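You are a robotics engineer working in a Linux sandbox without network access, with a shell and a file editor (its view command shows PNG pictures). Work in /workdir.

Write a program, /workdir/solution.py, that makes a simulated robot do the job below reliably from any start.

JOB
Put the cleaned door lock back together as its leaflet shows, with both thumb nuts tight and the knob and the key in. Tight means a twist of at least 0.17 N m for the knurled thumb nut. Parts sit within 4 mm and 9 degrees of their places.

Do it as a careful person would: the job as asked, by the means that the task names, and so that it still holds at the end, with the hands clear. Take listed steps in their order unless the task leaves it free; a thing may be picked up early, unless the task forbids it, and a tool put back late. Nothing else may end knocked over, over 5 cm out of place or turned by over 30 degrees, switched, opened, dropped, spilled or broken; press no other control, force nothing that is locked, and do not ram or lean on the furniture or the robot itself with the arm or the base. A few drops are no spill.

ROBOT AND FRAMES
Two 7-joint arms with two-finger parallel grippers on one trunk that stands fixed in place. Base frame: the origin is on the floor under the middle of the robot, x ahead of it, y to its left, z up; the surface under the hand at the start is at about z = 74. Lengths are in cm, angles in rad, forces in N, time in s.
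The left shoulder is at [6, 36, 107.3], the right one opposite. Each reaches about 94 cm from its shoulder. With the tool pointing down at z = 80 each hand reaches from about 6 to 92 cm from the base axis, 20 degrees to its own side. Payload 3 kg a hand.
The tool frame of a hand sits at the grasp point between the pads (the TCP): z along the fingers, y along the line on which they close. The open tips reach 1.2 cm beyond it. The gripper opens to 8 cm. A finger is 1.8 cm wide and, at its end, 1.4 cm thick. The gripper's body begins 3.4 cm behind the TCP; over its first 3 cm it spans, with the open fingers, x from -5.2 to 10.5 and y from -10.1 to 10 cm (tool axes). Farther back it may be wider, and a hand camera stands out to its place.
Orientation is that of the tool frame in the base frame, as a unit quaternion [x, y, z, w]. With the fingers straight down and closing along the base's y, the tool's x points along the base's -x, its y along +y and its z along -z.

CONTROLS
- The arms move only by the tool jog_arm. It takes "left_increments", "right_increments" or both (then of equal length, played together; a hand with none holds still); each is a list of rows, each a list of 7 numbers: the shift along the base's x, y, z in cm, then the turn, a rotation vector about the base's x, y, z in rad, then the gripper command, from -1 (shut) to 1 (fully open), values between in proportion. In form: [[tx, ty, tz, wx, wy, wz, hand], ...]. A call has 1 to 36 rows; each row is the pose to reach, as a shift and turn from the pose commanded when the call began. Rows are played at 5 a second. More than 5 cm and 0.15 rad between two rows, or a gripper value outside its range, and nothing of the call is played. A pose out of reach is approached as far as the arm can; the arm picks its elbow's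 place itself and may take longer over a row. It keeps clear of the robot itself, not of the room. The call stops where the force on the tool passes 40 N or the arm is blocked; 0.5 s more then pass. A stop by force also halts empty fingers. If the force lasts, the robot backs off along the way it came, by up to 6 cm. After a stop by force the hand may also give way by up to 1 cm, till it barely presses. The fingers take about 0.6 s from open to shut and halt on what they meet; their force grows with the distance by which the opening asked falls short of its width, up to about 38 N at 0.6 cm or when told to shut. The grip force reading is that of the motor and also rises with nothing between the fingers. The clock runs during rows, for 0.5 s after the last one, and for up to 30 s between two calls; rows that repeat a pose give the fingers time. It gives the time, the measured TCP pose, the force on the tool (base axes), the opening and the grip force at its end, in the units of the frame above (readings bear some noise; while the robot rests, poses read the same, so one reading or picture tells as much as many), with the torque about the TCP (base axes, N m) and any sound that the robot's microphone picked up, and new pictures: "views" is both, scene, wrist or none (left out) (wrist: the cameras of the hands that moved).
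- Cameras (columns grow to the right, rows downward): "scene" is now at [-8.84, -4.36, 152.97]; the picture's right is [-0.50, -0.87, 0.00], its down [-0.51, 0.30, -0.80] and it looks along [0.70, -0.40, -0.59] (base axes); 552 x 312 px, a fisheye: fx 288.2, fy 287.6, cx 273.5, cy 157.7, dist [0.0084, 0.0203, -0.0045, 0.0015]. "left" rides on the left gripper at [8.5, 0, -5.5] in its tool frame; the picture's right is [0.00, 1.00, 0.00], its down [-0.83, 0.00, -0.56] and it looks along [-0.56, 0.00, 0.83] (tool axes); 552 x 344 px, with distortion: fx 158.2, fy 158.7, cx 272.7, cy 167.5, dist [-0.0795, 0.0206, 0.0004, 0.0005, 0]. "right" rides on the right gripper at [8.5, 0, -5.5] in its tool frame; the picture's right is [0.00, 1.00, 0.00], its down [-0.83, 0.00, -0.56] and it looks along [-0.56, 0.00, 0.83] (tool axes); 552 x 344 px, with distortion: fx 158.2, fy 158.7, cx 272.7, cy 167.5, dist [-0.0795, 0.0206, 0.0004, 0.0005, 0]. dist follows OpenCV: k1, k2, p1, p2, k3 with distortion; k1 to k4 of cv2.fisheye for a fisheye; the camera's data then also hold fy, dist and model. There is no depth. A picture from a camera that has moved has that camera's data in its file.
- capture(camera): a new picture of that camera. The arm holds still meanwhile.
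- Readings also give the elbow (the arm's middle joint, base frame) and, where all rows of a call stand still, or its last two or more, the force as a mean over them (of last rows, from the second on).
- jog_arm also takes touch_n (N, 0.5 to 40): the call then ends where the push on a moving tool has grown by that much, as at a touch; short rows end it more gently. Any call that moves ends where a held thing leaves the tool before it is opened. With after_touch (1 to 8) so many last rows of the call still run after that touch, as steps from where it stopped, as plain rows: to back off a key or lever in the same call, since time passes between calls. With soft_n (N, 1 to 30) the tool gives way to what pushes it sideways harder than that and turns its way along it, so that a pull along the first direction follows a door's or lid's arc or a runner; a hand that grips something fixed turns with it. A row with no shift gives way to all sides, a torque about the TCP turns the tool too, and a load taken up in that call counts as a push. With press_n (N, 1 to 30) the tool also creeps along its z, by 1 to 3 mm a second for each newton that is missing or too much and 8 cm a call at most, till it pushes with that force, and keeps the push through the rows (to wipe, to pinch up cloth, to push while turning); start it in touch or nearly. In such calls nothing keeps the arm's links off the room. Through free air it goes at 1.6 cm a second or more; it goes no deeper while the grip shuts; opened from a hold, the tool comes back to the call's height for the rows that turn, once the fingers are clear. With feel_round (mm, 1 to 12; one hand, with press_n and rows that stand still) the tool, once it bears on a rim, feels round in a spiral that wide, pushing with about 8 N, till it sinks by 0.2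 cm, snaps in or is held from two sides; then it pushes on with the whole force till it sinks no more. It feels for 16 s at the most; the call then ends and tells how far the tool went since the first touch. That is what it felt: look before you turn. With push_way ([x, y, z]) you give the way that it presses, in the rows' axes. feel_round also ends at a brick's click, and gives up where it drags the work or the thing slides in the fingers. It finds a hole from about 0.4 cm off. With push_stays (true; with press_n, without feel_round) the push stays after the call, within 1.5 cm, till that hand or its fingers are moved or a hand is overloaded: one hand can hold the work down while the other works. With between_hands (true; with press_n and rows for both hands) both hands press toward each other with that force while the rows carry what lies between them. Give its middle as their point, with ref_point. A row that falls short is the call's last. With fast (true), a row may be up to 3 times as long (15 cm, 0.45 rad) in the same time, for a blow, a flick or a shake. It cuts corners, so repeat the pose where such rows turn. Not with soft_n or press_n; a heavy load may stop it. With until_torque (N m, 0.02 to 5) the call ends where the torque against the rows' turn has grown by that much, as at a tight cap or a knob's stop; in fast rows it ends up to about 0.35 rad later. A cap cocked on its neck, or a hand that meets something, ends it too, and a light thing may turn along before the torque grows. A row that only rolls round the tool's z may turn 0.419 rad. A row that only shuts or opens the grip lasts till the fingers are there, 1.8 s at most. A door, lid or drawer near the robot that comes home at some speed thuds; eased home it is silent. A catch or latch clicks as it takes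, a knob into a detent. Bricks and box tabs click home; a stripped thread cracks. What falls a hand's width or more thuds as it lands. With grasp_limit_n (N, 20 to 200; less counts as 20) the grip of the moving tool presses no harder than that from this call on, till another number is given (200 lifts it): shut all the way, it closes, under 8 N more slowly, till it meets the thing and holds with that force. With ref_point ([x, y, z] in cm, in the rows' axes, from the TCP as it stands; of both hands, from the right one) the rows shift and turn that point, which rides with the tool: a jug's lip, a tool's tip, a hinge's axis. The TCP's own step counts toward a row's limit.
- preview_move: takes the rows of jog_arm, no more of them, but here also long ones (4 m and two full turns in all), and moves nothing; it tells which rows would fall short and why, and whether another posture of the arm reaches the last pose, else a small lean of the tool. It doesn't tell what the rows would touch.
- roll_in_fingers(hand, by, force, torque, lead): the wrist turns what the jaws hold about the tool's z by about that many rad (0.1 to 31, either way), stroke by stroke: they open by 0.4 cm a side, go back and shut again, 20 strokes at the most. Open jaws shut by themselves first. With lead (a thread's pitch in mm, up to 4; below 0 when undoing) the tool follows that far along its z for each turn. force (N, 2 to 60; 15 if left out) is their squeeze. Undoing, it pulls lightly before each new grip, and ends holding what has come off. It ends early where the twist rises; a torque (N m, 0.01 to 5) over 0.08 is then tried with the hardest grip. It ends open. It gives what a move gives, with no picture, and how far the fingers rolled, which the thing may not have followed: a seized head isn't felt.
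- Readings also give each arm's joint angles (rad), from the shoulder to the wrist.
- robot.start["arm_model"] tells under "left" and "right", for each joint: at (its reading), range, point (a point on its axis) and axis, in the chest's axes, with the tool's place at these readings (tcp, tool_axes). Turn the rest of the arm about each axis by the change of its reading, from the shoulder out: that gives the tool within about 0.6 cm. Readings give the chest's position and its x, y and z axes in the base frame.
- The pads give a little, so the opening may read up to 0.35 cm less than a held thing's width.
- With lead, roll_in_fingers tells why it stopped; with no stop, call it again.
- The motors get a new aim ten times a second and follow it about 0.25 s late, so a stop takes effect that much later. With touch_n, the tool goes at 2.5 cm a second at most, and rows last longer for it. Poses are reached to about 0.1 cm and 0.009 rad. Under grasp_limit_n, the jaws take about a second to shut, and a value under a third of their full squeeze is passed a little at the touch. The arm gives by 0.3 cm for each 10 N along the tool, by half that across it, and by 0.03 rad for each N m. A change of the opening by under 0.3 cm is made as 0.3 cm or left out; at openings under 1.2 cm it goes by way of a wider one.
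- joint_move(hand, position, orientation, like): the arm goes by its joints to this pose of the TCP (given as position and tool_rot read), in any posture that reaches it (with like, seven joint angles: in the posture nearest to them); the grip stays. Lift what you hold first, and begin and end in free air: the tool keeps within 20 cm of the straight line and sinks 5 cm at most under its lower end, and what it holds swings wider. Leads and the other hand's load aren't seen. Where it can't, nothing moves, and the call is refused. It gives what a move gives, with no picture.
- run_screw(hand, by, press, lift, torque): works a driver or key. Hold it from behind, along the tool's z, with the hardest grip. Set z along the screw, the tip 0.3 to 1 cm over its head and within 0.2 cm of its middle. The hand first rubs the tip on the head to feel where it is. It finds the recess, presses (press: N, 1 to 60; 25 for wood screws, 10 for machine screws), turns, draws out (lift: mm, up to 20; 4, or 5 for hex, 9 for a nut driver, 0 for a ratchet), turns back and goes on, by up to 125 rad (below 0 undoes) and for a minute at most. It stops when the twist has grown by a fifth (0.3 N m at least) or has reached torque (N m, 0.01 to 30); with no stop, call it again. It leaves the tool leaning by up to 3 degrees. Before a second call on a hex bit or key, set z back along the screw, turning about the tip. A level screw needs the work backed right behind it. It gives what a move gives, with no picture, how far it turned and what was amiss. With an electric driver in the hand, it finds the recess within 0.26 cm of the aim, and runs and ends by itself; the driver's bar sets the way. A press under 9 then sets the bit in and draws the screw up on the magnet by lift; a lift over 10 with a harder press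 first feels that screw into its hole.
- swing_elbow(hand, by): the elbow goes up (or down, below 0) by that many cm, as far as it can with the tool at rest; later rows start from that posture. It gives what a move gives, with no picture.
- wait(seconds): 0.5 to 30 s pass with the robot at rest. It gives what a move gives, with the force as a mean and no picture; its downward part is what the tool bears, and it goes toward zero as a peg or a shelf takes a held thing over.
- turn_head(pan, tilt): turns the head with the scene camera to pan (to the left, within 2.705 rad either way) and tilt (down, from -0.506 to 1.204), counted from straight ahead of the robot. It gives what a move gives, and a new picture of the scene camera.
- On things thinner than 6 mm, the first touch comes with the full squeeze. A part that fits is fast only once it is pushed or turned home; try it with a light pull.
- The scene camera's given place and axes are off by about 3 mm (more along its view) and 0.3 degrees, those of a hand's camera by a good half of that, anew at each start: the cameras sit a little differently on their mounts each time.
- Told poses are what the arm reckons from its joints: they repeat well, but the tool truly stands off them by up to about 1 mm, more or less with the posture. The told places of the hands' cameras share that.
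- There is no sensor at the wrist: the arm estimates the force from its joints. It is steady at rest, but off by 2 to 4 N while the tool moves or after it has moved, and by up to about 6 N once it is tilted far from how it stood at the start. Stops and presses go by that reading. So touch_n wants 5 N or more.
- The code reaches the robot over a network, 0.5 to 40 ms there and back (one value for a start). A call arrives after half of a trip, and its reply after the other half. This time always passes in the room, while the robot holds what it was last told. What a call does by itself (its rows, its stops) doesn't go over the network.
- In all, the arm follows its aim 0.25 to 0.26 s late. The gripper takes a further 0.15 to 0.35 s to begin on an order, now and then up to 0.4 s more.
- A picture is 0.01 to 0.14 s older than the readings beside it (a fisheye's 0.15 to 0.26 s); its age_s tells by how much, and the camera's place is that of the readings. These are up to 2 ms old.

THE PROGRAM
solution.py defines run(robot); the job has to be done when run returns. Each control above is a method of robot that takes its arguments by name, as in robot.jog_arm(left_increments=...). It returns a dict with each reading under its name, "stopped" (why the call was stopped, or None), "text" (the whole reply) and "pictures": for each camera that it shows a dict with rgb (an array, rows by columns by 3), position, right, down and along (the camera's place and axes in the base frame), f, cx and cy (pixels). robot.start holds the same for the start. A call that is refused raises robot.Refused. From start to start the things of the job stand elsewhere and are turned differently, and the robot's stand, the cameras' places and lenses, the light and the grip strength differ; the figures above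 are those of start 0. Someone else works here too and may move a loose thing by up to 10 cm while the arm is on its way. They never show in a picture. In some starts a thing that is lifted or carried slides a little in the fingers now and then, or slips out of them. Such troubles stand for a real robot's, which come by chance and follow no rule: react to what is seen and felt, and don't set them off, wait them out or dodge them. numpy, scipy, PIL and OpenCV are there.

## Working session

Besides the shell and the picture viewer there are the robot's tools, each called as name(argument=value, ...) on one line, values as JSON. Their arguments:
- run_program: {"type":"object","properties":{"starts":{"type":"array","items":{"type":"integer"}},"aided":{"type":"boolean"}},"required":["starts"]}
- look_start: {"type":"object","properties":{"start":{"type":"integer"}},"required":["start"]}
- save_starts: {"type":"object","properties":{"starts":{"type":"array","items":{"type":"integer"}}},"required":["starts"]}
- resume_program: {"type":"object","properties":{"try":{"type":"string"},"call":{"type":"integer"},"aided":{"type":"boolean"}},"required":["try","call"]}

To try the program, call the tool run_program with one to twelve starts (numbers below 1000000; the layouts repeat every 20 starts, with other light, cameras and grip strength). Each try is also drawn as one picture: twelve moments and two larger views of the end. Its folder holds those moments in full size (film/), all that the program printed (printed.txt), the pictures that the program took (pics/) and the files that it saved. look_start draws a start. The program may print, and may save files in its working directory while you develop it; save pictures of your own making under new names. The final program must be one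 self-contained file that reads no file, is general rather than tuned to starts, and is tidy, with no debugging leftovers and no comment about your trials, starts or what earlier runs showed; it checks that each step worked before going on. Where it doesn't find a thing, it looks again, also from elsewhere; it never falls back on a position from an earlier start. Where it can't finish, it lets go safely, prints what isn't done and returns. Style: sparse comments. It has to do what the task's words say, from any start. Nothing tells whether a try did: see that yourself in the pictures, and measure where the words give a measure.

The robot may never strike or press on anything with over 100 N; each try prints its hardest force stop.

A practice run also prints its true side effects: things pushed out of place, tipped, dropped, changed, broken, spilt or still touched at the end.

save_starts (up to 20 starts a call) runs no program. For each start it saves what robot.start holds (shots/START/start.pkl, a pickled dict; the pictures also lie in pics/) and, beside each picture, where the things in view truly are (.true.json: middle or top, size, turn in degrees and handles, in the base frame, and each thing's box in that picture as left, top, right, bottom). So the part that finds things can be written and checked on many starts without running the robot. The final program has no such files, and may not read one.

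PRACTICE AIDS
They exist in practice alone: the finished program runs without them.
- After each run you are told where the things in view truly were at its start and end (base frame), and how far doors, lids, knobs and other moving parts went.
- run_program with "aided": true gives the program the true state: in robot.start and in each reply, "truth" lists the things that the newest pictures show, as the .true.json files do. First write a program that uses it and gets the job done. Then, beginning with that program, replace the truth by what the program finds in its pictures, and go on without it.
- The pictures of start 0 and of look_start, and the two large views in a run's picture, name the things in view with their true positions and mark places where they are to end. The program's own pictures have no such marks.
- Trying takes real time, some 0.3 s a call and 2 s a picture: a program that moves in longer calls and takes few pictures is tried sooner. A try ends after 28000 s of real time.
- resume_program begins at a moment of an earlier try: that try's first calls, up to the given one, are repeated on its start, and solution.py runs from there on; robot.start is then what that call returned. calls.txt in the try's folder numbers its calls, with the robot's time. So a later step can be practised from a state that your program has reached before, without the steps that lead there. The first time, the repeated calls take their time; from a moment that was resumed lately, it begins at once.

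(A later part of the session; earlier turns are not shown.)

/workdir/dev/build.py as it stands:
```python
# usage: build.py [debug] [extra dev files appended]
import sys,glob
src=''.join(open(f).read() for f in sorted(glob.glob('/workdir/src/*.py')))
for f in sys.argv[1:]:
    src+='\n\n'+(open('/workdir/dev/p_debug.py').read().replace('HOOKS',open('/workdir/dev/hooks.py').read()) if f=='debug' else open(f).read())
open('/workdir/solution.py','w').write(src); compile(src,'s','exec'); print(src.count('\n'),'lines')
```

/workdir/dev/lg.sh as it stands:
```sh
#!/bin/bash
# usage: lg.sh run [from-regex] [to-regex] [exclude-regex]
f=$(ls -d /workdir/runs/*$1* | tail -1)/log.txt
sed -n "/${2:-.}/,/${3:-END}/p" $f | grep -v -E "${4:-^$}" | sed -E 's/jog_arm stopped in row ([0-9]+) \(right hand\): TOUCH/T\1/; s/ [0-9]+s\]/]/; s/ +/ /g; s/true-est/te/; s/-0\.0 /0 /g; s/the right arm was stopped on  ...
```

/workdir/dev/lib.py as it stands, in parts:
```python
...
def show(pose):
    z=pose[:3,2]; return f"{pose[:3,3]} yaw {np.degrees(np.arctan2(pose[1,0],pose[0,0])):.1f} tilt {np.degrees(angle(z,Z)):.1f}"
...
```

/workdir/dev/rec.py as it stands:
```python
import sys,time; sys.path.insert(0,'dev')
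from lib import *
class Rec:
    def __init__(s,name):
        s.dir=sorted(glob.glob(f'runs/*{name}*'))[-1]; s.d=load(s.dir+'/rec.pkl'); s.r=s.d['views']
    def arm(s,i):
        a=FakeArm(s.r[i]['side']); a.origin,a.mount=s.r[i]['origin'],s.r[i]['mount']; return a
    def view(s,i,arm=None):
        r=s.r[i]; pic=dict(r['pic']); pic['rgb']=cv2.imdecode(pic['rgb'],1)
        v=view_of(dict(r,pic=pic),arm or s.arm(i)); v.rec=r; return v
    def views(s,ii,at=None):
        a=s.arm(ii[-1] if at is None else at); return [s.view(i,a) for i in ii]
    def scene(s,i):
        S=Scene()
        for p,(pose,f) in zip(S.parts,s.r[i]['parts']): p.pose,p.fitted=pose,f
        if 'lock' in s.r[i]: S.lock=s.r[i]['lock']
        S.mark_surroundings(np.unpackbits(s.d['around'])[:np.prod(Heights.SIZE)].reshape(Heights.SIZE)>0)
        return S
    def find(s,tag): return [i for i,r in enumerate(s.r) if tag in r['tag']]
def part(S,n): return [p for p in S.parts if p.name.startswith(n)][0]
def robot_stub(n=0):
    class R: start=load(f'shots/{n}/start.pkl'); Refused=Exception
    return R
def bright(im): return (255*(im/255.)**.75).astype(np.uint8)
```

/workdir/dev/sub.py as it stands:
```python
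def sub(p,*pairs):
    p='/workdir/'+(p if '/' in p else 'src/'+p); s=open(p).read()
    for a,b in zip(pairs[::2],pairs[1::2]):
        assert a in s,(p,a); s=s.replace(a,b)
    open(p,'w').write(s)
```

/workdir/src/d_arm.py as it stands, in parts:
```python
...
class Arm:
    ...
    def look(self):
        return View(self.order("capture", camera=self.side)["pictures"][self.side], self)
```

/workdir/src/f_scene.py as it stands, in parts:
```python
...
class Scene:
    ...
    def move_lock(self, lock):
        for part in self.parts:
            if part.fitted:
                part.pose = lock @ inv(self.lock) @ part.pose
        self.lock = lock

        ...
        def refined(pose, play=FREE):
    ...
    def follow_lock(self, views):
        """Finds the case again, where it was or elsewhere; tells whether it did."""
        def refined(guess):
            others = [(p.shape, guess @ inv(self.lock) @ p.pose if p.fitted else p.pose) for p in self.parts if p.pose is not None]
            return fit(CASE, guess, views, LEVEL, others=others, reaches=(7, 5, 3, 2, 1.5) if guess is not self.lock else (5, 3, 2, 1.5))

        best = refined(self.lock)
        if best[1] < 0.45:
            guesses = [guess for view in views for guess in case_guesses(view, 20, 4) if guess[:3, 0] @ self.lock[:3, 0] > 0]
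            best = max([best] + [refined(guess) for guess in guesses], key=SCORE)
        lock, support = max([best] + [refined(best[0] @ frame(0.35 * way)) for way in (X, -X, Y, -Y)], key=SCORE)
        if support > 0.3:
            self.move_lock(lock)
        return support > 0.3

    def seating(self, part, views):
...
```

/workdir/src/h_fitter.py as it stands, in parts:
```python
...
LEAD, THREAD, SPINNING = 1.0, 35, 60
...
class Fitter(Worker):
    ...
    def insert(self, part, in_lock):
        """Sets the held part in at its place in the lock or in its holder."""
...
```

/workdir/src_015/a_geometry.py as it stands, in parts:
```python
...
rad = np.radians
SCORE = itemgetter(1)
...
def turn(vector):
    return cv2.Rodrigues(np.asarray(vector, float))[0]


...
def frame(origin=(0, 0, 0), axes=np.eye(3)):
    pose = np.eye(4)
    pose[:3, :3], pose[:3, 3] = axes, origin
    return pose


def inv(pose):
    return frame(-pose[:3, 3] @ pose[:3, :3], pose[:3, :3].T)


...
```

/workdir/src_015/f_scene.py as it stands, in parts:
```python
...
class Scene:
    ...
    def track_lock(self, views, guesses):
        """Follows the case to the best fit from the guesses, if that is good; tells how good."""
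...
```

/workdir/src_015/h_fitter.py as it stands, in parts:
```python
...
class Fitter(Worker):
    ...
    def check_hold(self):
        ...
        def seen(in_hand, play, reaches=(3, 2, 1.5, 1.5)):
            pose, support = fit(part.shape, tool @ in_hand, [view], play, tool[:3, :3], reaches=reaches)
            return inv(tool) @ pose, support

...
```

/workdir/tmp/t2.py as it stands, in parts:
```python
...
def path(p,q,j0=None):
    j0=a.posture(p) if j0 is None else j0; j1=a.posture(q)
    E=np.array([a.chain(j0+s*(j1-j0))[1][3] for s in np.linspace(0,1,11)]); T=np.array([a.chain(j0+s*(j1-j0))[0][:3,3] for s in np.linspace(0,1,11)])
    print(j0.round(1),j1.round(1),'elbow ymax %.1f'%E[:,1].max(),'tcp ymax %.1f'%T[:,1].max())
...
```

```bash
cd /workdir && python - <<'E'
import sys; sys.path.insert(0,'dev')
from sub import sub
sub('f_scene.py','''        def refined(guess):
            others =''','''        def refined(guess, reaches=(5, 3, 2, 1.5)):
            others =''',"reaches=(7, 5, 3, 2, 1.5) if guess is not self.lock else (5, 3, 2, 1.5))","reaches=reaches)",
'''            best = max([best] + [refined(guess) for guess in guesses], key=SCORE)
        lock, support = max([best] + [refined(best[0] @ frame(0.35 * way)) for way in (X, -X, Y, -Y)], key=SCORE)
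        if support > 0.3:
            self.move_lock(lock)
        return support > 0.3
''','''            best = max([best] + [refined(guess, (9, 7, 5, 3, 2, 1.5)) for guess in guesses], key=SCORE)
        for _ in range(3):
            support = best[1]
            best = max([best] + [refined(best[0] @ frame(0.35 * way)) for way in (X, -X, Y, -Y)], key=SCORE)
            if best[1] < support + 0.01:
                break
        if best[1] > 0.3:
            self.move_lock(best[0])
        return best[1] > 0.3
''')
E
cat > dev/t_ph2.py <<'E'
from rec import *
for run,i in (('023_start69',82),('023_start62',109),('015_start48',132),('015_start48',52),('015_start41',38),('015_start57',179),('015_start51',136)):
    R=Rec(run); S=R.scene(i+3); V=R.views([i,i+1,i+2]); L=S.lock
    for off in ((2,1,10),(-1,-4,-25)):
        S.move_lock(L@frame((off[0],off[1],0),turn(Z*rad(off[2])))); t=time.time(); r=S.follow_lock(V); print(run,i,r,show(inv(L)@S.lock),round(time.time()-t,1))
E
python dev/t_ph2.py; python dev/build.py debug
```

```text
023_start69 82 True [ 2.718 -0.798 -0.   ] yaw 2.1 tilt 0.0 5.2
023_start69 82 True [ 2.718 -0.798 -0.   ] yaw 2.1 tilt 0.0 4.9
023_start62 109 True [ 0.058 -0.001 -0.   ] yaw -0.0 tilt 0.0 4.3
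023_start62 109 True [ 0.058 -0.001 -0.   ] yaw -0.0 tilt 0.0 4.1
015_start48 132 True [-0.001  0.001 -0.   ] yaw -0.0 tilt 0.0 4.6
015_start48 132 True [-0.001  0.001 -0.   ] yaw -0.0 tilt 0.0 4.3
015_start48 52 True [ 0.001  0.    -0.   ] yaw -0.0 tilt 0.0 4.6
015_start48 52 True [ 0.001  0.    -0.   ] yaw -0.0 tilt 0.0 4.7
015_start41 38 True [-0.023 -0.017  0.   ] yaw -0.2 tilt 0.0 5.4
015_start41 38 True [-0.023 -0.017  0.   ] yaw -0.2 tilt 0.0 5.3
015_start57 179 True [ 0.005 -0.    -0.   ] yaw 0.0 tilt 0.0 4.4
015_start57 179 True [ 0.005 -0.    -0.   ] yaw 0.0 tilt 0.0 4.5
015_start51 136 True [-0. -0. -0.] yaw -0.0 tilt 0.0 5.3
015_start51 136 True [-0. -0. -0.] yaw -0.0 tilt 0.0 5.4
1996 lines
```

run_program(starts=[65,73,63,64,66,67,76,79,74], aided=true)

```text
start 65: the program ran to its end; ended at 1380 s after 619 calls; force stops 0; side effects: none; picture: runs/024_start65/film.png
truly, at the start (base frame, cm): brass latch bolt middle [39.6, 18.1, 75.7], turned 92.0 degrees; brass follower middle [35.1, -34.7, 74.8], turned -161.0 degrees; coil spring middle [40.2, -3.8, 75.5], turned -175.0 degrees; blued dead bolt middle [32.7, 4.0, 75.7], turned 131.0 degrees; brass lever middle [42.0, -21.5, 76.1], turned -90.0 degrees; copper lever middle [36.0, -21.5, 76.1], turned -90.0 degrees; black lock cover middle [54.5, 11.5, 76.6], turned -90.0 degrees; brass door knob middle [58.7, -15.2, 78.1], turned -177.0 degrees; old door key middle [51.2, -29.1, 78.3], turned -90.0 degrees; knurled thumb nut middle [58.0, -27.3, 75.5], turned 103.0 degrees; knurled thumb nut middle [55.6, -31.7, 75.5], turned -148.0 degrees; black lock case middle [48.0, -6.5, 76.4], turned -90.0 degrees; pale plywood board middle [45.0, -6.5, 75.9], turned -90.0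 degrees; door lock leaflet middle [73.9, -6.3, 87.3], turned -91.0 degrees; folded grey t-shirt middle [55.6, -46.3, 77.1], turned -89.0 degrees; scrap tray middle [34.9, -43.3, 75.1], turned -90.0 degrees
truly, at the end (base frame, cm): brass follower middle [49.9, -8.3, 76.1], turned -94.0 degrees; blued dead bolt middle [46.0, -2.4, 76.1], turned -90.0 degrees; black lock cover middle [47.5, -6.1, 77.7], turned -90.0 degrees; brass door knob middle [49.9, -8.3, 78.9], turned -4.0 degrees; old door key middle [43.8, -4.6, 78.7], turned -92.0 degrees; knurled thumb nut middle [45.1, -11.5, 77.9], turned 67.0 degrees; knurled thumb nut middle [48.3, -1.1, 77.9], turned -116.0 degrees; scrap tray middle [34.9, -43.3, 75.1], turned -90.0 degrees; folded grey t-shirt middle [55.6, -46.3, 77.1], turned -89.0 degrees; folded grey t-shirt middle [55.4, -47.1, 75.0], turned -91.0 degrees
The lock is together.

start 73: the program ran to its end; ended at 1573 s after 674 calls; force stops 0; side effects: none; picture: runs/024_start73/film.png
truly, at the start (base frame, cm): brass latch bolt middle [42.6, 10.6, 75.7], turned 73.0 degrees; brass follower middle [39.3, -11.2, 75.7], turned 45.0 degrees; coil spring middle [51.7, 20.9, 74.6], turned 6.0 degrees; blued dead bolt middle [34.5, 9.2, 75.7], turned -90.0 degrees; brass lever middle [42.0, -21.5, 76.1], turned -90.0 degrees; copper lever middle [36.0, -21.5, 76.1], turned -90.0 degrees; black lock cover middle [54.5, 11.5, 76.6], turned -90.0 degrees; brass door knob middle [60.4, -18.0, 78.1], turned -169.0 degrees; old door key middle [51.2, -29.1, 78.3], turned -90.0 degrees; knurled thumb nut middle [33.9, -0.3, 75.5], turned -58.0 degrees; knurled thumb nut middle [29.7, -22.6, 75.5], turned -171.0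 degrees; teal t-shirt middle [59.3, 36.3, 77.9], its own corners (two of the hem, then the upper outer ends) [[62.0, 32.1, 74.5], [58.3, 36.1, 74.5], [62.1, 47.7, 74.5], [62.9, 39.3, 74.5]], the middle of its top edge [61.4, 39.5, 80.2], 16% lying open; white wash basket middle [58.5, 37.5, 77.7], turned -90.0 degrees; folded grey t-shirt middle [55.6, -46.3, 77.1], turned -89.0 degrees; scrap tray middle [34.9, -43.3, 75.1], turned -90.0 degrees; folded grey t-shirt middle [55.4, -47.1, 75.0], turned -91.0 degrees
truly, at the end (base frame, cm): coil spring middle [49.9, -12.1, 75.9], turned -90.0 degrees; blued dead bolt middle [45.9, -2.9, 76.1], turned -89.0 degrees; black lock cover middle [47.5, -6.6, 77.7], turned -90.0 degrees; brass door knob middle [49.8, -8.7, 78.9], turned 1.0 degrees; old door key middle [43.7, -5.2, 78.7], turned -92.0 degrees; knurled thumb nut middle [45.1, -12.0, 77.9], turned -151.0 degrees; knurled thumb nut middle [48.1, -1.6, 77.9], turned 106.0 degrees; scrap tray middle [34.9, -43.3, 75.1], turned -90.0 degrees; folded grey t-shirt middle [55.6, -46.3, 77.1], turned -89.0 degrees; folded grey t-shirt middle [55.4, -47.1, 75.0], turned -91.0 degrees
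the fingers didn't get down to the spring
the spring has slid in the fingers
the right arm was stopped on its way: stopped in row 24 (right hand): the held thing left the tool
the spring has slid in the fingers
the first nut isn't where it was
The lock is together.

start 63: the program ran to its end; ended at 3135 s after 1409 calls; force stops 0; side effects: rl knob is still touched; picture: runs/024_start63/film.png
truly, at the start (base frame, cm): brass latch bolt middle [38.4, 11.5, 75.7], turned 65.0 degrees; brass follower middle [42.9, -30.1, 75.7], turned -10.0 degrees; coil spring middle [54.7, -23.1, 75.5], turned 170.0 degrees; blued dead bolt middle [26.2, 5.2, 75.7], turned 135.0 degrees; brass lever middle [37.0, -21.5, 76.1], turned -90.0 degrees; copper lever middle [31.0, -21.5, 76.1], turned -90.0 degrees; black lock cover middle [49.5, 11.5, 76.6], turned -90.0 degrees; brass door knob middle [55.3, -10.2, 78.1], turned 53.0 degrees; old door key middle [46.2, -29.1, 78.3], turned -90.0 degrees; knurled thumb nut middle [25.4, -3.4, 75.5], turned 28.0 degrees; knurled thumb nut middle [37.4, -28.2, 75.5], turned -116.0 degrees; folded grey t-shirt middle [50.6, -46.3, 77.1], turned -89.0 degrees; black lock case middle [43.0, -6.5, 76.4], turned -90.0 degrees; folded grey t-shirt middle [50.4, -47.1, 75.0], turned -91.0 degrees; pale plywood board middle [40.0, -6.5, 75.9], turned -90.0 degrees; door lock leaflet middle [74.1, -1.2, 87.3], turned -97.0 degrees
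truly, at the end (base frame, cm): brass latch bolt middle [38.6, -11.2, 76.1], turned 116.0 degrees; brass follower middle [36.5, -6.9, 76.1], turned 125.0 degrees; coil spring middle [35.0, -3.9, 75.9], turned 116.0 degrees; blued dead bolt middle [42.7, -10.5, 76.1], turned 116.0 degrees; brass lever middle [41.5, -8.4, 75.9], turned 114.0 degrees; copper lever middle [41.5, -8.4, 76.3], turned 113.0 degrees; black lock cover middle [39.6, -7.9, 77.7], turned 116.0 degrees; brass door knob middle [43.5, -8.3, 82.3], turned -138.0 degrees; old door key middle [43.7, -8.3, 78.6], turned 132.0 degrees; knurled thumb nut middle [39.4, -2.0, 77.9], turned 90.0 degrees; knurled thumb nut middle [41.2, -12.7, 77.9], turned -31.0 degrees; black lock case middle [39.6, -7.9, 76.4], turned 116.0 degrees; pale plywood board middle [40.0, -6.5, 75.9], turned -90.0 degrees; door lock leaflet middle [74.1, -1.2, 87.3], turned -97.0 degrees; scrap tray middle [29.9, -43.3, 75.1], turned -90.0 degrees; folded grey t-shirt middle [50.6, -46.3, 77.1], turned -89.0 degrees
the case isn't where it was
the right arm was stopped on its way: stopped in row 3 (right hand): the force on the tool changed by as much as was asked
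the right arm was stopped on its way: stopped in row 6 (right hand): the force on the tool changed by as much as was asked
the right arm was stopped on its way: stopped in row 7 (right hand): the force on the tool changed by as much as was asked
the fingers didn't get down to the knob
the knob has slid in the fingers
the knob has slid in the fingers
the knob has slid in the fingers
options)
           ~~~~~~~~~~~^^^^^^^^^^^^^^^^^^^^^^^^^^^^^^^^^^^^^^^^^^^^^^^^^^^^^
  File "solution.py", line 737, in follow
    reply = self.read(self.order("jog_arm", **{f"{self.side}_increments": rows}, **options))
                      ~~~~~~~~~~^^^^^^^^^^^^^^^^^^^^^^^^^^^^^^^^^^^^^^^^^^^^^^^^^^^^^^^^^^^
  File "solution.py", line 702, in order
    return getattr(self.robot, control)(**arguments)
           ~~~~~~~~~~~~~~~~~~~~~~~~~~~~^^^^^^^^^^^^^
  File "solution.py", line 1908, in call
    assert time.time()-_T0<_CAP,'time cap'
           ^^^^^^^^^^^^^^^^^^^^
AssertionError: time cap

start 64: the program ran to its end; ended at 1351 s after 628 calls; force stops 0; side effects: none; picture: runs/024_start64/film.png
truly, at the start (base frame, cm): brass latch bolt middle [40.9, 11.2, 75.7], turned -105.0 degrees; brass follower middle [56.3, -12.8, 75.7], turned 0.0 degrees; coil spring middle [30.2, 4.2, 75.5], turned -76.0 degrees; blued dead bolt middle [32.7, -14.7, 75.7], turned 167.0 degrees; brass lever middle [42.0, -21.5, 76.1], turned -90.0 degrees; copper lever middle [36.0, -21.5, 76.1], turned -90.0 degrees; black lock cover middle [54.5, 11.5, 76.6], turned -90.0 degrees; brass door knob middle [58.9, -30.0, 78.1], turned 65.0 degrees; old door key middle [51.2, -29.1, 78.3], turned -90.0 degrees; knurled thumb nut middle [33.6, -34.0, 74.9], turned -14.0 degrees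; knurled thumb nut middle [29.0, -8.6, 75.5], turned -62.0 degrees; folded grey t-shirt middle [55.6, -46.3, 77.1], turned -89.0 degrees; folded grey t-shirt middle [55.4, -47.1, 75.0], turned -91.0 degrees; black lock case middle [48.0, -6.5, 76.4], turned -90.0 degrees; scrap tray middle [34.9, -43.3, 75.1], turned -90.0 degrees; pale plywood board middle [45.0, -6.5, 75.9], turned -90.0 degrees
truly, at the end (base frame, cm): brass latch bolt middle [49.9, -4.0, 76.1], turned -91.0 degrees; brass follower middle [49.9, -8.6, 76.1], turned -91.0 degrees; coil spring middle [49.8, -12.0, 75.9], turned -91.0 degrees; blued dead bolt middle [46.0, -2.8, 76.1], turned -90.0 degrees; brass lever middle [46.0, -5.1, 75.9], turned -92.0 degrees; copper lever middle [45.9, -5.1, 76.3], turned -91.0 degrees; black lock cover middle [47.5, -6.4, 77.7], turned -91.0 degrees; brass door knob middle [49.9, -8.6, 78.9], turned 179.0 degrees; old door key middle [43.8, -4.9, 78.7], turned -90.0 degrees; knurled thumb nut middle [45.0, -11.8, 77.9], turned 94.0 degrees; knurled thumb nut middle [48.3, -1.4, 77.9], turned -117.0 degrees; scrap tray middle [34.9, -43.3, 75.1], turned -90.0 degrees; folded grey t-shirt middle [55.6, -46.3, 77.1], turned -89.0 degrees; folded grey t-shirt middle [55.4, -47.1, 75.0], turned -91.0 degrees
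the right arm was stopped on its way: stopped in row 7 (right hand): the held thing left the tool
the spring has slid in the fingers
the right arm was stopped on its way: stopped in row 1 (right hand): the held thing left the tool
The lock is together.

start 66: the program ran to its end; ended at 1552 s after 704 calls; force stops 0; side effects: none; picture: runs/024_start66/film.png
truly, at the start (base frame, cm): brass latch bolt middle [43.5, 10.9, 75.7], turned -90.0 degrees; brass follower middle [62.8, -13.8, 75.0], turned 107.0 degrees; coil spring middle [27.2, 14.1, 75.0], turned 30.0 degrees; blued dead bolt middle [38.4, 11.2, 75.7], turned -88.0 degrees; brass lever middle [42.0, -21.5, 76.1], turned -90.0 degrees; copper lever middle [36.0, -21.5, 76.1], turned -90.0 degrees; black lock cover middle [54.5, 11.5, 76.6], turned -90.0 degrees; brass door knob middle [30.2, -29.8, 78.1], turned 4.0 degrees; old door key middle [51.2, -29.1, 78.3], turned -90.0 degrees; knurled thumb nut middle [57.8, -12.8, 75.5], turned -169.0 degrees; knurled thumb nut middle [29.6, -24.3, 75.5], turned 172.0 degrees; folded grey t-shirt middle [55.6, -46.3, 77.1], turned -89.0 degrees; black lock case middle [48.0, -6.5, 76.4], turned -90.0 degrees; pale plywood board middle [45.0, -6.5, 75.9], turned -90.0 degrees; folded grey t-shirt middle [55.4, -47.1, 75.0], turned -91.0 degrees; scrap tray middle [34.9, -43.3, 75.1], turned -90.0 degrees
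truly, at the end (base frame, cm): brass latch bolt middle [50.7, -3.9, 76.1], turned -90.0 degrees; blued dead bolt middle [46.7, -2.8, 76.1], turned -90.0 degrees; black lock cover middle [48.3, -6.4, 77.7], turned -90.0 degrees; brass door knob middle [50.7, -8.6, 78.9], turned 84.0 degrees; old door key middle [44.5, -5.0, 78.7], turned -88.0 degrees; knurled thumb nut middle [49.0, -1.4, 77.9], turned -28.0 degrees; knurled thumb nut middle [45.9, -11.8, 77.9], turned -74.0 degrees; scrap tray middle [34.9, -43.3, 75.1], turned -90.0 degrees; folded grey t-shirt middle [55.6, -46.3, 77.1], turned -89.0 degrees; folded grey t-shirt middle [55.4, -47.1, 75.0], turned -91.0 degrees
the right arm was stopped on its way: stopped in row 2 (right hand): the held thing left the tool
the spring has slid in the fingers
the cover slipped out
the right arm was stopped on its way: stopped in row 9 (right hand): the held thing left the tool
The lock is together.

start 67: the program ran to its end; ended at 1446 s after 634 calls; force stops 0; side effects: none; picture: runs/024_start67/film.png
truly, at the start (base frame, cm): brass latch bolt middle [32.7, 6.5, 75.7], turned -160.0 degrees; brass follower middle [60.1, -20.5, 75.7], turned 12.0 degrees; coil spring middle [41.4, 14.5, 75.5], turned 47.0 degrees; blued dead bolt middle [32.8, 21.8, 75.2], turned 173.0 degrees; brass lever middle [42.0, -21.5, 76.1], turned -90.0 degrees; copper lever middle [36.0, -21.5, 76.1], turned -90.0 degrees; black lock cover middle [54.5, 11.5, 76.6], turned -90.0 degrees; brass door knob middle [38.6, -5.9, 78.1], turned -169.0 degrees; old door key middle [51.2, -29.1, 78.3], turned -90.0 degrees; knurled thumb nut middle [47.8, -25.6, 75.5], turned -174.0 degrees; knurled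 thumb nut middle [32.3, -4.4, 75.5], turned -42.0 degrees; teal t-shirt middle [59.3, 36.3, 77.9], its own corners (two of the hem, then the upper outer ends) [[62.0, 32.1, 74.5], [58.3, 36.1, 74.5], [62.1, 47.7, 74.5], [62.9, 39.3, 74.5]], the middle of its top edge [61.4, 39.5, 80.2], 16% lying open; white wash basket middle [58.5, 37.5, 77.7], turned -90.0 degrees; black lock case middle [48.0, -6.5, 76.4], turned -90.0 degrees; pale plywood board middle [45.0, -6.5, 75.9], turned -90.0 degrees; folded grey t-shirt middle [55.6, -46.3, 77.1], turned -89.0 degrees
truly, at the end (base frame, cm): brass follower middle [50.7, -9.3, 76.1], turned -90.0 degrees; coil spring middle [50.7, -12.5, 75.9], turned 91.0 degrees; blued dead bolt middle [46.5, -3.4, 76.1], turned -89.0 degrees; brass lever middle [46.5, -5.8, 75.9], turned -88.0 degrees; black lock cover middle [48.2, -7.1, 77.7], turned -89.0 degrees; brass door knob middle [50.6, -9.3, 78.9], turned 179.0 degrees; old door key middle [44.3, -5.7, 78.7], turned -89.0 degrees; knurled thumb nut middle [48.8, -2.1, 77.9], turned -20.0 degrees; knurled thumb nut middle [45.9, -12.6, 77.9], turned 175.0 degrees; scrap tray middle [34.9, -43.3, 75.1], turned -90.0 degrees; folded grey t-shirt middle [55.6, -46.3, 77.1], turned -89.0 degrees; folded grey t-shirt middle [55.4, -47.1, 75.0], turned -91.0 degrees
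the dead bolt has slid in the fingers
the right arm was stopped on its way: stopped in row 5 (right hand): the held thing left the tool
The lock is together.

start 76: the program ran to its end; ended at 1229 s after 716 calls; force stops 0; side effects: none; picture: runs/024_start76/film.png
truly, at the start (base frame, cm): brass latch bolt middle [39.9, 12.5, 75.7], turned 95.0 degrees; brass follower middle [27.7, 6.1, 75.2], turned -97.0 degrees; coil spring middle [62.3, -5.7, 74.6], turned -90.0 degrees; blued dead bolt middle [31.8, -2.5, 75.7], turned 11.0 degrees; brass lever middle [42.0, -21.5, 76.1], turned -90.0 degrees; copper lever middle [36.0, -21.5, 76.1], turned -90.0 degrees; black lock cover middle [54.5, 11.5, 76.6], turned -90.0 degrees; brass door knob middle [58.7, -24.6, 78.1], turned 82.0 degrees; old door key middle [51.2, -29.1, 78.3], turned -90.0 degrees; knurled thumb nut middle [29.4, -26.5, 75.5], turned 72.0 degrees; knurled thumb nut middle [27.5, -11.0, 74.9], turned -48.0 degrees; folded grey t-shirt middle [55.6, -46.3, 77.1], turned -89.0 degrees; folded grey t-shirt middle [55.4, -47.1, 75.0], turned -91.0 degrees; scrap tray middle [34.9, -43.3, 75.1], turned -90.0 degrees; teal t-shirt middle [59.3, 36.3, 77.9], its own corners (two of the hem, then the upper outer ends) [[62.0, 32.1, 74.5], [58.3, 36.1, 74.5], [62.1, 47.7, 74.5], [62.9, 39.3, 74.5]], the middle of its top edge [61.4, 39.5, 80.2], 16% lying open; door lock leaflet middle [76.8, -0.7, 87.3], turned -85.0 degrees
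truly, at the end (base frame, cm): brass latch bolt middle [50.6, -5.4, 76.1], turned -91.0 degrees; brass follower middle [50.5, -9.8, 76.1], turned 88.0 degrees; coil spring middle [36.9, -12.7, 75.5], turned -150.0 degrees; blued dead bolt middle [46.6, -4.0, 76.1], turned -91.0 degrees; brass lever middle [46.6, -6.2, 75.9], turned -92.0 degrees; copper lever middle [46.6, -6.2, 76.3], turned -91.0 degrees; black lock cover middle [54.5, 11.5, 76.6], turned -90.0 degrees; brass door knob middle [58.7, -24.6, 78.1], turned 82.0 degrees; old door key middle [51.3, -29.1, 78.3], turned -90.0 degrees; knurled thumb nut middle [29.4, -26.5, 75.5], turned 72.0 degrees; knurled thumb nut middle [27.5, -11.0, 74.9], turned -48.0 degrees; scrap tray middle [34.9, -43.3, 75.1], turned -90.0 degrees; folded grey t-shirt middle [55.6, -46.3, 77.1], turned -89.0 degrees; folded grey t-shirt middle [55.4, -47.1, 75.0], turned -91.0 degrees
the spring doesn't go in
the spring doesn't go in
the spring has slid in the fingers
the spring doesn't go in
the spring doesn't go in
the spring doesn't go in
the spring has slid in the fingers
the right arm was stopped on its way: stopped in row 8 (right hand): the held thing left the tool
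the spring doesn't go in
the spring doesn't go in
the spring doesn't go in
the spring doesn't go in
the spring doesn't go in
giving up on the spring
Not done: spring, cover, first nut, second nut, key, knob.

start 79: the program ran to its end; ended at 1261 s after 568 calls; force stops 0; side effects: none; picture: runs/024_start79/film.png
truly, at the start (base frame, cm): brass latch bolt middle [43.5, 10.9, 75.7], turned -90.0 degrees; brass follower middle [35.6, 7.5, 75.7], turned -123.0 degrees; coil spring middle [47.5, -31.9, 75.5], turned 13.0 degrees; blued dead bolt middle [57.5, -10.1, 75.7], turned 90.0 degrees; brass lever middle [42.0, -21.5, 76.1], turned -90.0 degrees; copper lever middle [36.0, -21.5, 76.1], turned -90.0 degrees; black lock cover middle [54.5, 11.5, 76.6], turned -90.0 degrees; brass door knob middle [55.9, -24.7, 78.1], turned 63.0 degrees; old door key middle [51.3, -29.1, 78.3], turned -90.0 degrees; knurled thumb nut middle [29.2, -30.6, 75.5], turned -45.0 degrees; knurled thumb nut middle [62.3, -17.8, 75.0], turned 127.0 degrees; folded grey t-shirt middle [55.6, -46.3, 77.1], turned -89.0 degrees; folded grey t-shirt middle [55.4, -47.1, 75.0], turned -91.0 degrees; black lock case middle [48.0, -6.5, 76.4], turned -90.0 degrees; pale plywood board middle [45.0, -6.5, 75.9], turned -90.0 degrees; scrap tray middle [34.9, -43.3, 75.1], turned -90.0 degrees
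truly, at the end (base frame, cm): brass latch bolt middle [50.5, -3.9, 76.1], turned -90.0 degrees; brass follower middle [50.5, -8.6, 76.1], turned 91.0 degrees; coil spring middle [50.5, -11.9, 75.9], turned -90.0 degrees; blued dead bolt middle [46.5, -2.7, 76.1], turned -91.0 degrees; brass lever middle [46.5, -5.1, 75.9], turned -90.0 degrees; copper lever middle [46.5, -5.2, 76.3], turned -91.0 degrees; black lock cover middle [48.1, -6.5, 77.7], turned -90.0 degrees; brass door knob middle [50.5, -8.6, 78.9], turned -89.0 degrees; old door key middle [44.3, -5.0, 78.7], turned -89.0 degrees; knurled thumb nut middle [48.8, -1.4, 77.9], turned 147.0 degrees; knurled thumb nut middle [45.7, -11.8, 77.9], turned 143.0 degrees; scrap tray middle [34.9, -43.3, 75.1], turned -90.0 degrees; folded grey t-shirt middle [55.6, -46.3, 77.1], turned -89.0 degrees; folded grey t-shirt middle [55.4, -47.1, 75.0], turned -91.0 degrees
The lock is together.

start 74: the program ran to its end; ended at 1313 s after 578 calls; force stops 0; side effects: none; picture: runs/024_start74/film.png
truly, at the start (base frame, cm): brass latch bolt middle [43.5, 10.9, 75.7], turned -90.0 degrees; brass follower middle [42.6, -31.1, 75.7], turned 15.0 degrees; coil spring middle [56.3, -17.1, 75.5], turned 92.0 degrees; blued dead bolt middle [33.2, 14.6, 75.7], turned -116.0 degrees; brass lever middle [42.0, -21.5, 76.1], turned -90.0 degrees; copper lever middle [36.0, -21.5, 76.1], turned -90.0 degrees; black lock cover middle [54.5, 11.5, 76.6], turned -90.0 degrees; brass door knob middle [38.5, -2.2, 78.1], turned -146.0 degrees; old door key middle [51.3, -29.1, 78.3], turned -90.0 degrees; knurled thumb nut middle [27.8, -17.2, 75.0], turned -23.0 degrees; knurled thumb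 nut middle [39.5, -14.7, 75.5], turned 37.0 degrees; teal t-shirt middle [59.3, 36.3, 77.9], its own corners (two of the hem, then the upper outer ends) [[62.0, 32.1, 74.5], [58.3, 36.1, 74.5], [62.1, 47.8, 74.5], [62.9, 39.3, 74.5]], the middle of its top edge [61.4, 39.5, 80.2], 16% lying open; door lock leaflet middle [77.7, 2.2, 87.3], turned -91.0 degrees; folded grey t-shirt middle [55.6, -46.3, 77.1], turned -89.0 degrees; white wash basket middle [58.5, 37.5, 77.7], turned -90.0 degrees; folded grey t-shirt middle [55.4, -47.1, 75.0], turned -91.0 degrees
truly, at the end (base frame, cm): brass latch bolt middle [50.7, -3.6, 76.1], turned -92.0 degrees; brass follower middle [50.5, -8.4, 76.1], turned 84.0 degrees; coil spring middle [50.4, -11.6, 75.9], turned 88.0 degrees; blued dead bolt middle [46.7, -2.3, 76.1], turned -92.0 degrees; brass lever middle [46.6, -4.8, 75.9], turned -91.0 degrees; black lock cover middle [48.2, -6.2, 77.7], turned -92.0 degrees; brass door knob middle [50.5, -8.4, 78.9], turned -96.0 degrees; old door key middle [44.5, -4.6, 78.7], turned -93.0 degrees; knurled thumb nut middle [45.6, -11.4, 77.9], turned 122.0 degrees; knurled thumb nut middle [49.0, -1.2, 77.9], turned -66.0 degrees; scrap tray middle [34.9, -43.3, 75.1], turned -90.0 degrees; folded grey t-shirt middle [55.6, -46.3, 77.1], turned -89.0 degrees; folded grey t-shirt middle [55.4, -47.1, 75.0], turned -91.0 degrees
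the spring isn't where it was
the second nut has slid in the fingers
The lock is together.
```

```bash
cd /workdir; awk '{if($2>m)m=$2}END{print m}' tmp/mem.txt; sed -n '1p;10p;40p;80p;120p;160p' tmp/mem.txt; head -1 runs/024_start63/log.txt; grep -h END runs/024_*/log.txt | cut -c1-150; mkdir -p src_024 && cp src/*.py src_024/; for s in 63 64 65 66 67 73 74 79; do echo == $s; grep -E "roll_in|bear_down|tighten|verify v[0-9]+ (fir|sec)" runs/024_start$s/log.txt | sed -E 's/ +/ /g; s/stopped: the twist at the wrist rose to the torque asked for/TQ/; s/! roll_in_fingers fingers rolled://; s/strokes: /\//; s/ [0-9]+s\]/]/; s/true-est.*lock/lock/' | cut -c1-130 | awk '/bear|verify|tighten/{print a $0; a=""; next}{$1="";a=a $0 ";"}' | head -14; done
```

```text
3240
08:04:58 318 1 0.56
08:09:28 2682 37 11.46
08:24:29 2728 37 0.66
08:44:30 1508 17 0.23
09:04:30 676 5 0.22
09:24:31 635 5 0.14
[0 0s] /workdir/runs/024_start63
[1409 3135s] END real 5712 cpu 505 {'jog_arm': 3783, 'joint_move': 113, 'capture': 179, 'roll_in_fingers': 1010}
[628 1351s] END real 2103 cpu 140 {'jog_arm': 1066, 'joint_move': 26, 'capture': 98, 'roll_in_fingers': 653}
[619 1380s] END real 2184 cpu 125 {'jog_arm': 1141, 'joint_move': 35, 'capture': 84, 'roll_in_fingers': 688}
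[704 1552s] END real 2410 cpu 169 {'jog_arm': 1253, 'joint_move': 39, 'capture': 99, 'roll_in_fingers': 736}
[634 1446s] END real 2406 cpu 168 {'jog_arm': 1220, 'joint_move': 21, 'capture': 100, 'roll_in_fingers': 779}
[674 1573s] END real 2490 cpu 216 {'jog_arm': 1200, 'joint_move': 37, 'capture': 92, 'roll_in_fingers': 822}
[578 1313s] END real 2262 cpu 148 {'jog_arm': 1181, 'joint_move': 21, 'capture': 94, 'roll_in_fingers': 698}
[716 1229s] END real 1511 cpu 136 {'jog_arm': 1169, 'joint_move': 20, 'capture': 98}
[568 1261s] END real 2202 cpu 153 {'jog_arm': 1096, 'joint_move': 15, 'capture': 93, 'roll_in_fingers': 718}
== 63
 19.024 /7; 15.708 /6; 0.995 /4 TQ; 0.017 /2 TQ;[552] bear_down True rolled 35.7 fit 0.55 off [-.04 -.06] z 4.90 F 25 22 Tz 0.21 nutyaw 213 
[562] verify v148 fir ok 0.43/0.49[0 .01 .01](2 -4 0) lock 0.32 [.13 -.37 0](0 0 -1) case te [.07 .13] -1 nutyaw 213
 16.057 /6; 15.708 /6; 2.374 /3 TQ; 1.065 /4 TQ; 2.094 /6 TQ; 0.017 /2 TQ;[604] bear_down True rolled 37.3 fit 0.55 off [-.03 -.08] z 4.91 F 25 28 Tz 0.06 nutyaw 333 
[613] verify v159 sec ok 0.43/0.49[.03 .04 .02](6 -1 4) lock 0.28 [.13 -.54 0](0 0 -2) case te [.06 .10] -2 nutyaw 333
== 64
 15.882 /6; 15.708 /6; 2.356 /3 TQ; 0.035 /2 TQ;[453] bear_down True rolled 34.0 fit 0.67 off [-.05 -.04] z 4.93 F 25 24 Tz 0.22 nutyaw 333 
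[461] verify v126 fir ok 0.59/0.61[-.01 .01 0](0 0 -6) lock 0.45 [-.28 -.42 0](0 0 -1) case te [.16 .02] -1 nutyaw 333
 16.057 /6; 15.708 /6; 2.601 /3 TQ; 0.035 /2 TQ;[535] bear_down True rolled 34.4 fit 0.58 off [-.10 -.04] z 4.93 F 28 29 Tz 0.00 nutyaw 185 
[543] verify v142 sec ok 0.59/0.63[.03 -.02 0](0 0 7) lock 0.55 [-.10 -.47 0](0 0 -1) case te [.09 -.02] -1 nutyaw 185
== 65
 15.882 /6; 15.708 /6; 2.356 /3 TQ; 0.035 /2 TQ;[474] bear_down True rolled 34.0 fit 0.69 off [-.08 -.06] z 4.91 F 23 23 Tz 0.19 nutyaw 335 
[482] verify v122 fir ok 0.57/0.58[-.03 -.01 0](0 0 5) lock 0.42 [-.32 -.41 0](0 0 0) case te [.06 -.01] 0 nutyaw 335
 16.93 /6; 15.708 /6; 1.937 /3 TQ; 0.035 /2 TQ;[525] bear_down True rolled 34.6 fit 0.72 off [-.01 -.01] z 4.93 F 26 28 Tz 0.07 nutyaw 157 
[534] verify v133 sec ok 0.57/0.61[0 -.01 0](0 0 3) lock 0.57 [-.38 -.45 0](0 0 0) case te [.01 .03] 0 nutyaw 157
== 66
 16.406 /6; 15.708 /6; 2.356 /3 TQ; 0.017 /2 TQ;[416] bear_down True rolled 34.5 fit 0.69 off [-.01 .15] z 4.95 F 24 22 Tz 0.17 nutyaw 63 
[426] verify v117 fir ok 0.64/0.66[0 .02 0](0 0 3) lock 0.55 [-.05 .24 0](0 0 0) case te [.08 -.03] 0 nutyaw 63
 16.057 /6; 15.708 /6; 2.339 /3 TQ; 0.035 /2 TQ;[500] bear_down True rolled 34.1 fit 0.66 off [.01 .11] z 4.95 F 28 30 Tz 0.15 nutyaw 16 
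[508] verify v133 sec ok 0.55/0.60[.02 -.01 0](0 0 -3) lock 0.55 [-.07 .28 0](0 0 0) case te [.11 -.06] 0 nutyaw 16
== 67
 15.882 /6; 15.708 /6; 3.211 /4 TQ; 0.0 /2 TQ;[489] bear_down True rolled 34.8 fit 0.58 off [.11 .01] z 4.93 F 23 21 Tz -0.05 nutyaw 69 
[497] verify v131 fir ok 0.56/0.57[-.03 .02 0](0 0 -6) lock 0.49 [.53 .11 0](0 0 1) case te [-.03 -.03] 1 nutyaw 69
 16.057 /6; 15.708 /6; 2.356 /3 TQ; 0.017 /2 TQ;[536] bear_down True rolled 34.1 fit 0.48 off [.05 .02] z 4.92 F 29 28 Tz 0.14 nutyaw 264 
[545] verify v142 sec ok 0.25/0.56[.02 .02 .03](3 -1 -6) lock 0.41 [.53 .13 0](0 0 1) case te [-.03 .04] 1 nutyaw 264
== 73
 18.5 /7; 15.708 /6; 0.384 /2 TQ; 0.017 /2 TQ;[540] bear_down True rolled 34.6 fit 0.65 off [-.05 -.01] z 4.92 F 28 21 Tz 0.15 nutyaw 196 
[548] verify v142 fir ok 0.62/0.63[-.03 0 0](0 0 -6) lock 0.54 [.08 -.56 0](0 0 3) case te [.09 .10] 3 nutyaw 196
 16.057 /6; 13.142 /7 TQ; 4.782 /6 TQ; 0.384 /2 TQ;[586] bear_down True rolled 34.4 fit 0.58 off [-.06 .08] z 4.92 F 28 27 Tz 0.32 nutyaw 299 
[594] verify v153 sec ok 0.60/0.64[.02 -.04 0](0 0 5) lock 0.51 [.09 -.45 0](0 0 0) case te [.08 -.01] 0 nutyaw 299
== 74
 15.882 /6; 15.708 /6; 2.356 /3 TQ; 0.035 /2 TQ;[413] bear_down True rolled 34.0 fit 0.41 off [-.02 .06] z 4.93 F 28 24 Tz 0.11 nutyaw 26 
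[421] verify v110 fir ok 0.45/0.54[-.03 .01 .04](-2 -2 -6) lock 0.36 [-.12 .18 0](0 0 -1) case te [.14 -.08] -1 nutyaw 26
 20.595 /7; 15.132 /7 TQ; 0.017 /2 TQ;[484] bear_down True rolled 35.7 fit 0.45 off [-.24 .07] z 4.92 F 32 31 Tz 0.25 nutyaw 214 
[492] verify v126 sec ok 0.47/0.49[.03 0 0](0 0 1) lock 0.45 [-.43 .15 0](0 0 -2) case te [.15 -.16] -2 nutyaw 214
== 79
 15.882 /6; 15.708 /6; 2.356 /3 TQ; 0.017 /2 TQ;[412] bear_down True rolled 34.0 fit 0.64 off [.04 .12] z 4.92 F 23 25 Tz 0.33 nutyaw 237 
[420] verify v114 fir ok 0.57/0.62[-.03 .01 0](0 0 -4) lock 0.46 [-.09 .09 0](0 0 0) case te [-.02 -.11] 0 nutyaw 237
 16.057 /6; 15.708 /6; 2.356 /3 TQ; 0.035 /2 TQ;[476] bear_down True rolled 34.2 fit 0.65 off [0 .11] z 4.92 F 27 28 Tz 0.17 nutyaw 233 
[484] verify v130 sec ok 0.63/0.68[.01 -.01 0](0 0 -1) lock 0.60 [-.08 .09 0](0 0 0) case te [-.04 -.11] 0 nutyaw 233
```

```bash
cd /workdir && cat > dev/nutadv.py <<'E'
from rec import *
for run in sys.argv[1:]:
    R=Rec(run); out=[]
    for i in R.find('bear_down'):
        def ny(r):
            T=[t for t in r['truth'] or [] if 'size' in t]; n=[t for t in T if 'nut' in t['name']]; c=[t for t in T if t['name'].endswith('cover')]
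            if not n or not c: return np.nan
            n=min(n,key=lambda t:np.linalg.norm(np.array(t['centre'])-R.r[i]['pose'][:3,3])); return n['yaw']-c[0]['yaw']
        out.append((ny(R.r[i])-ny(R.r[i+1])+180)%360-180)
    print(run,out)
E
python dev/nutadv.py 024_start6{3,4,5,6,7} 024_start7{3,4,9}; grep -h "grip first" runs/024_start*/log.txt | sed -E 's/.* F ([0-9.]+).*/\1/' | xargs;  W=170 bash dev/lg.sh 024_start63 'verify v159' END 'check_hold' | head -64
```

```text
024_start63 [7.0, 6.0]
024_start64 [8.0, 13.0]
024_start65 [9.0, 13.0]
024_start66 [13.0, 17.0]
024_start67 [18.0, 14.0]
024_start73 [16.0, 18.0]
024_start74 [12.0, 18.0]
024_start79 [11.0, 14.0]
27.8 33.7 41.8 41.7 37.4 35.2 35.3 35.0 36.1 27.2 31.2 31.2
[613] verify v159 sec ok 0.43/0.49[.03 .04 .02](6 -1 4) te [ 0.03 0.07 -0.03] yaw -29 tilt 0 lock 0.28 [.13 -.54 0](0 0 -2) case te [.06 .10] -2 nutyaw 333
 others 
[624] inspect v162 key 0.83 [22.57 3.27 0. ] yaw -0.3 tilt 0.0 te [ 0.01 0.07 -0. ] yaw 0 tilt 0 
[624] next_move right key cost 0.0 open 2.2 lean 0 -> lock 
[630] grip key v165 0.48 w 0.49/0.44 F 27.5 hold [.01 0 .02] 
[636] check_case 1:0.43 [.05 .03 0](0 0 0) 
[638] check_case 1:0.44 [.01 -.03 0](0 0 0) 
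[643] step down 0.11 F [.20 -3.40 2.10] 
[643] insert key short -0.01 camera yaw 359 
[655] verify v169 key ok 0.44/0.44[-.07 -.01 0](0 0 1) te [0. 0.03 0. ] yaw -1 tilt 0 lock 0.35 [.21 -.52 0](0 0 -2) case te [-.02 .08] -2 
 others 
[661] inspect v172 knob 0.97 [14.74 3.17 0.3 ] yaw -103.8 tilt 0.0 te [ 0.04 0.04 -0.04] yaw 89 tilt 0 
[661] next_move right knob cost 0.0 open 6.2 lean 0 -> lock 
[668] grip knob v175 0.59 w 4.16/4.4 F 27.8 hold [.04 0 .01] 
[675] check_case 1:0.49 [-.05 -.01 0](0 0 0) 
[677] check_case 1:0.50 [-.01 -.02 0](0 0 0) 
[683] step touch 1.12 F [1.10 -1.80 -.10] 
[686] turn_in True [.05 -.09 -.37](0 0 -12) F [-.20 -4.20 -2.00] 
[687] step down 0.09 F [-.40 -3.60 .60] 
[687] insert knob short -0.03 camera yaw 168 
[691] swing_to q3 -0.9->0.9 
[705] verify v179 kno BAD 0.07/0.09[.01 .07 0](0 0 10) te [ 0.13 -5.71 -0.06] yaw 7 tilt 0 lock 0.29 [4.87 -1.66 0](0 0 -1) case te [.03 .03] 179 
 others key BAD 0.15/0.18[.04 -.07 0](0 0 2) 
[714] inspect v182 key 0.17 [ 4.17 -3.82 0.2 ] yaw -1.8 tilt 24.9 te [2.93 7.87 0.62] yaw -180 tilt 24 
[725] inspect v182 key 0.14 [ 3.67 -4.88 0. ] yaw 39.9 tilt 0.0 te [2.61 7.76 0.5 ] yaw -180 tilt 24 
[725] inspect v182 key ASTRAY 0.38 [ 0.56 -4.21 1.25] yaw 8.3 tilt 68.2 te [6.34 3.99 1.38] yaw -180 tilt 24 
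[739] swing_to q3 0.8->0.0 
[747] survey key:0.46@-12,21 kno:0.32@35,-18 (9s)
[759] inspect v197 key 0.40 [-13.24 22.4 0.26] yaw 139.3 tilt 78.0 te [ 16.2 -19.62 2.93] yaw -180 tilt 24 
[766] inspect v197 key 0.48 [-6.94 22.01 0.82] yaw 91.4 tilt 91.2 te [ 16.61 -19.49 3.15] yaw -180 tilt 24 
[766] inspect v197 key ASTRAY 0.47 [-11.24 22.45 0.66] yaw 152.5 tilt 76.9 te [ 14.21 -19.67 2.47] yaw -180 tilt 24 
[779] inspect v203 knob 0.30 [ 36.93 -19.01 1.59] yaw 51.6 tilt 92.4 te [-31.94 12.89 2.54] yaw 7 tilt 0 
[781] swing_to q3 -0.6->0.6 
[786] swing_to q3 0.9->0.0 
[791] swing_to q3 -0.6->0.6 
[794] inspect v203 knob 0.30 [ 33.57 -17.48 5.23] yaw -106.0 tilt 157.8 te [-30.21 12.58 1.77] yaw 7 tilt 0 
[794] inspect v203 knob ASTRAY 0.38 [ 41.8 -16.91 5.37] yaw 172.3 tilt 165.2 te [-38.84 12.24 1.76] yaw 7 tilt 0 (7s)
[796] swing_to q3 0.9->0.0 
[815] survey key:0.48@-10,22 kno:0.21@13,-4 (9s)
[821] inspect v218 knob 0.24 [10.24 -2.59 0.54] yaw 82.7 tilt 70.4 te [-10.34 0.06 2.37] yaw 7 tilt 0 
[829] inspect v218 knob 0.22 [14.14 -6.64 0.38] yaw -171.0 tilt 67.7 te [-10.27 -0.01 2.4 ] yaw 7 tilt 0 
[829] inspect v218 knob ASTRAY 0.24 [ 9.72 -4.09 0.66] yaw 121.6 tilt 70.7 te [-10.16 0.27 2.27] yaw 7 tilt 0 (9s)
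[848] survey key:0.48@-10,22 kno:0.14@28,-12 (9s)
[854] inspect v233 knob 0.36 [ 3.19 -3.23 0.74] yaw 174.9 tilt 12.5 te [-0.04 -0.27 0.1 ] yaw 7 tilt 0 
[860] inspect v233 knob 0.20 [ 2.86 -3.74 0.34] yaw -114.3 tilt 0.0 te [-0.26 -0.2 0.42] yaw 7 tilt 0 
[860] inspect v233 knob ASTRAY 0.69 [ 3.76 -2.83 0.98] yaw -52.0 tilt 19.3 te [-0.39 -0.35 -0.04] yaw 7 tilt 0 (9s)
[860] next_move right knob cost 0.7 open 6.2 lean 19 -> lock 
[867] grip knob v239 0.37 w 4.16/4.4 F 28.0 hold [0 0 .06] 
[874] check_case 1:0.43 [-.04 -.01 0](0 0 0) 
[876] check_case 1:0.45 [-.02 .02 0](0 0 0) 
[878] step touch 2.05 F [1.20 -3.60 -3.40] 
[879] turn_in True [0 -.07 -.26](-1 0 0) F [.60 -2.80 -2.70] 
[880] step touch 1.42 F [.30 -2.70 -.90] 
[890] turn_in True [.07 .06 -.16](0 0 0) F [.70 -4.10 3.20] 
[891] step touch 1.20 F [-.60 -3.60 .20] 
[898] turn_in True [.07 .03 -.18](0 0 -36) F [.40 -3.00 2.60] 
[899] step touch 0.99 F [.10 -2.40 -1.10] 
[899] insert knob short 0.87 camera yaw 144 
[903] swing_to q3 -1.5->0.8 
[912] verify v243 kno BAD 0.07/0.08[.11 .07 0](0 0 -3) te [-2.7 13.74 -3.95] yaw 7 tilt 61 lock 0.29 [3.05 -3.31 0](0 0 10) case te [.06 .08] 190 
 others (7s)
[914] swing_to q3 0.7->0.0 
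[922] inspect v246 knob -0.01 [ 8.02 2.33 -0.27] yaw -127.1 tilt 0.0 te [-3.68 12.14 -1.97] yaw 7 tilt 61 
[930] inspect v246 knob 0.06 [6.99 3.34 0. ] yaw -159.3 tilt 0.0 te [-2.66 11.13 -2.24] yaw 7 tilt 61 
```

```bash
cd /workdir && W=170 bash dev/lg.sh 024_start76 'verify v[0-9]+ lat' END 'xxx' | head -60
```

```text
(no output)
```

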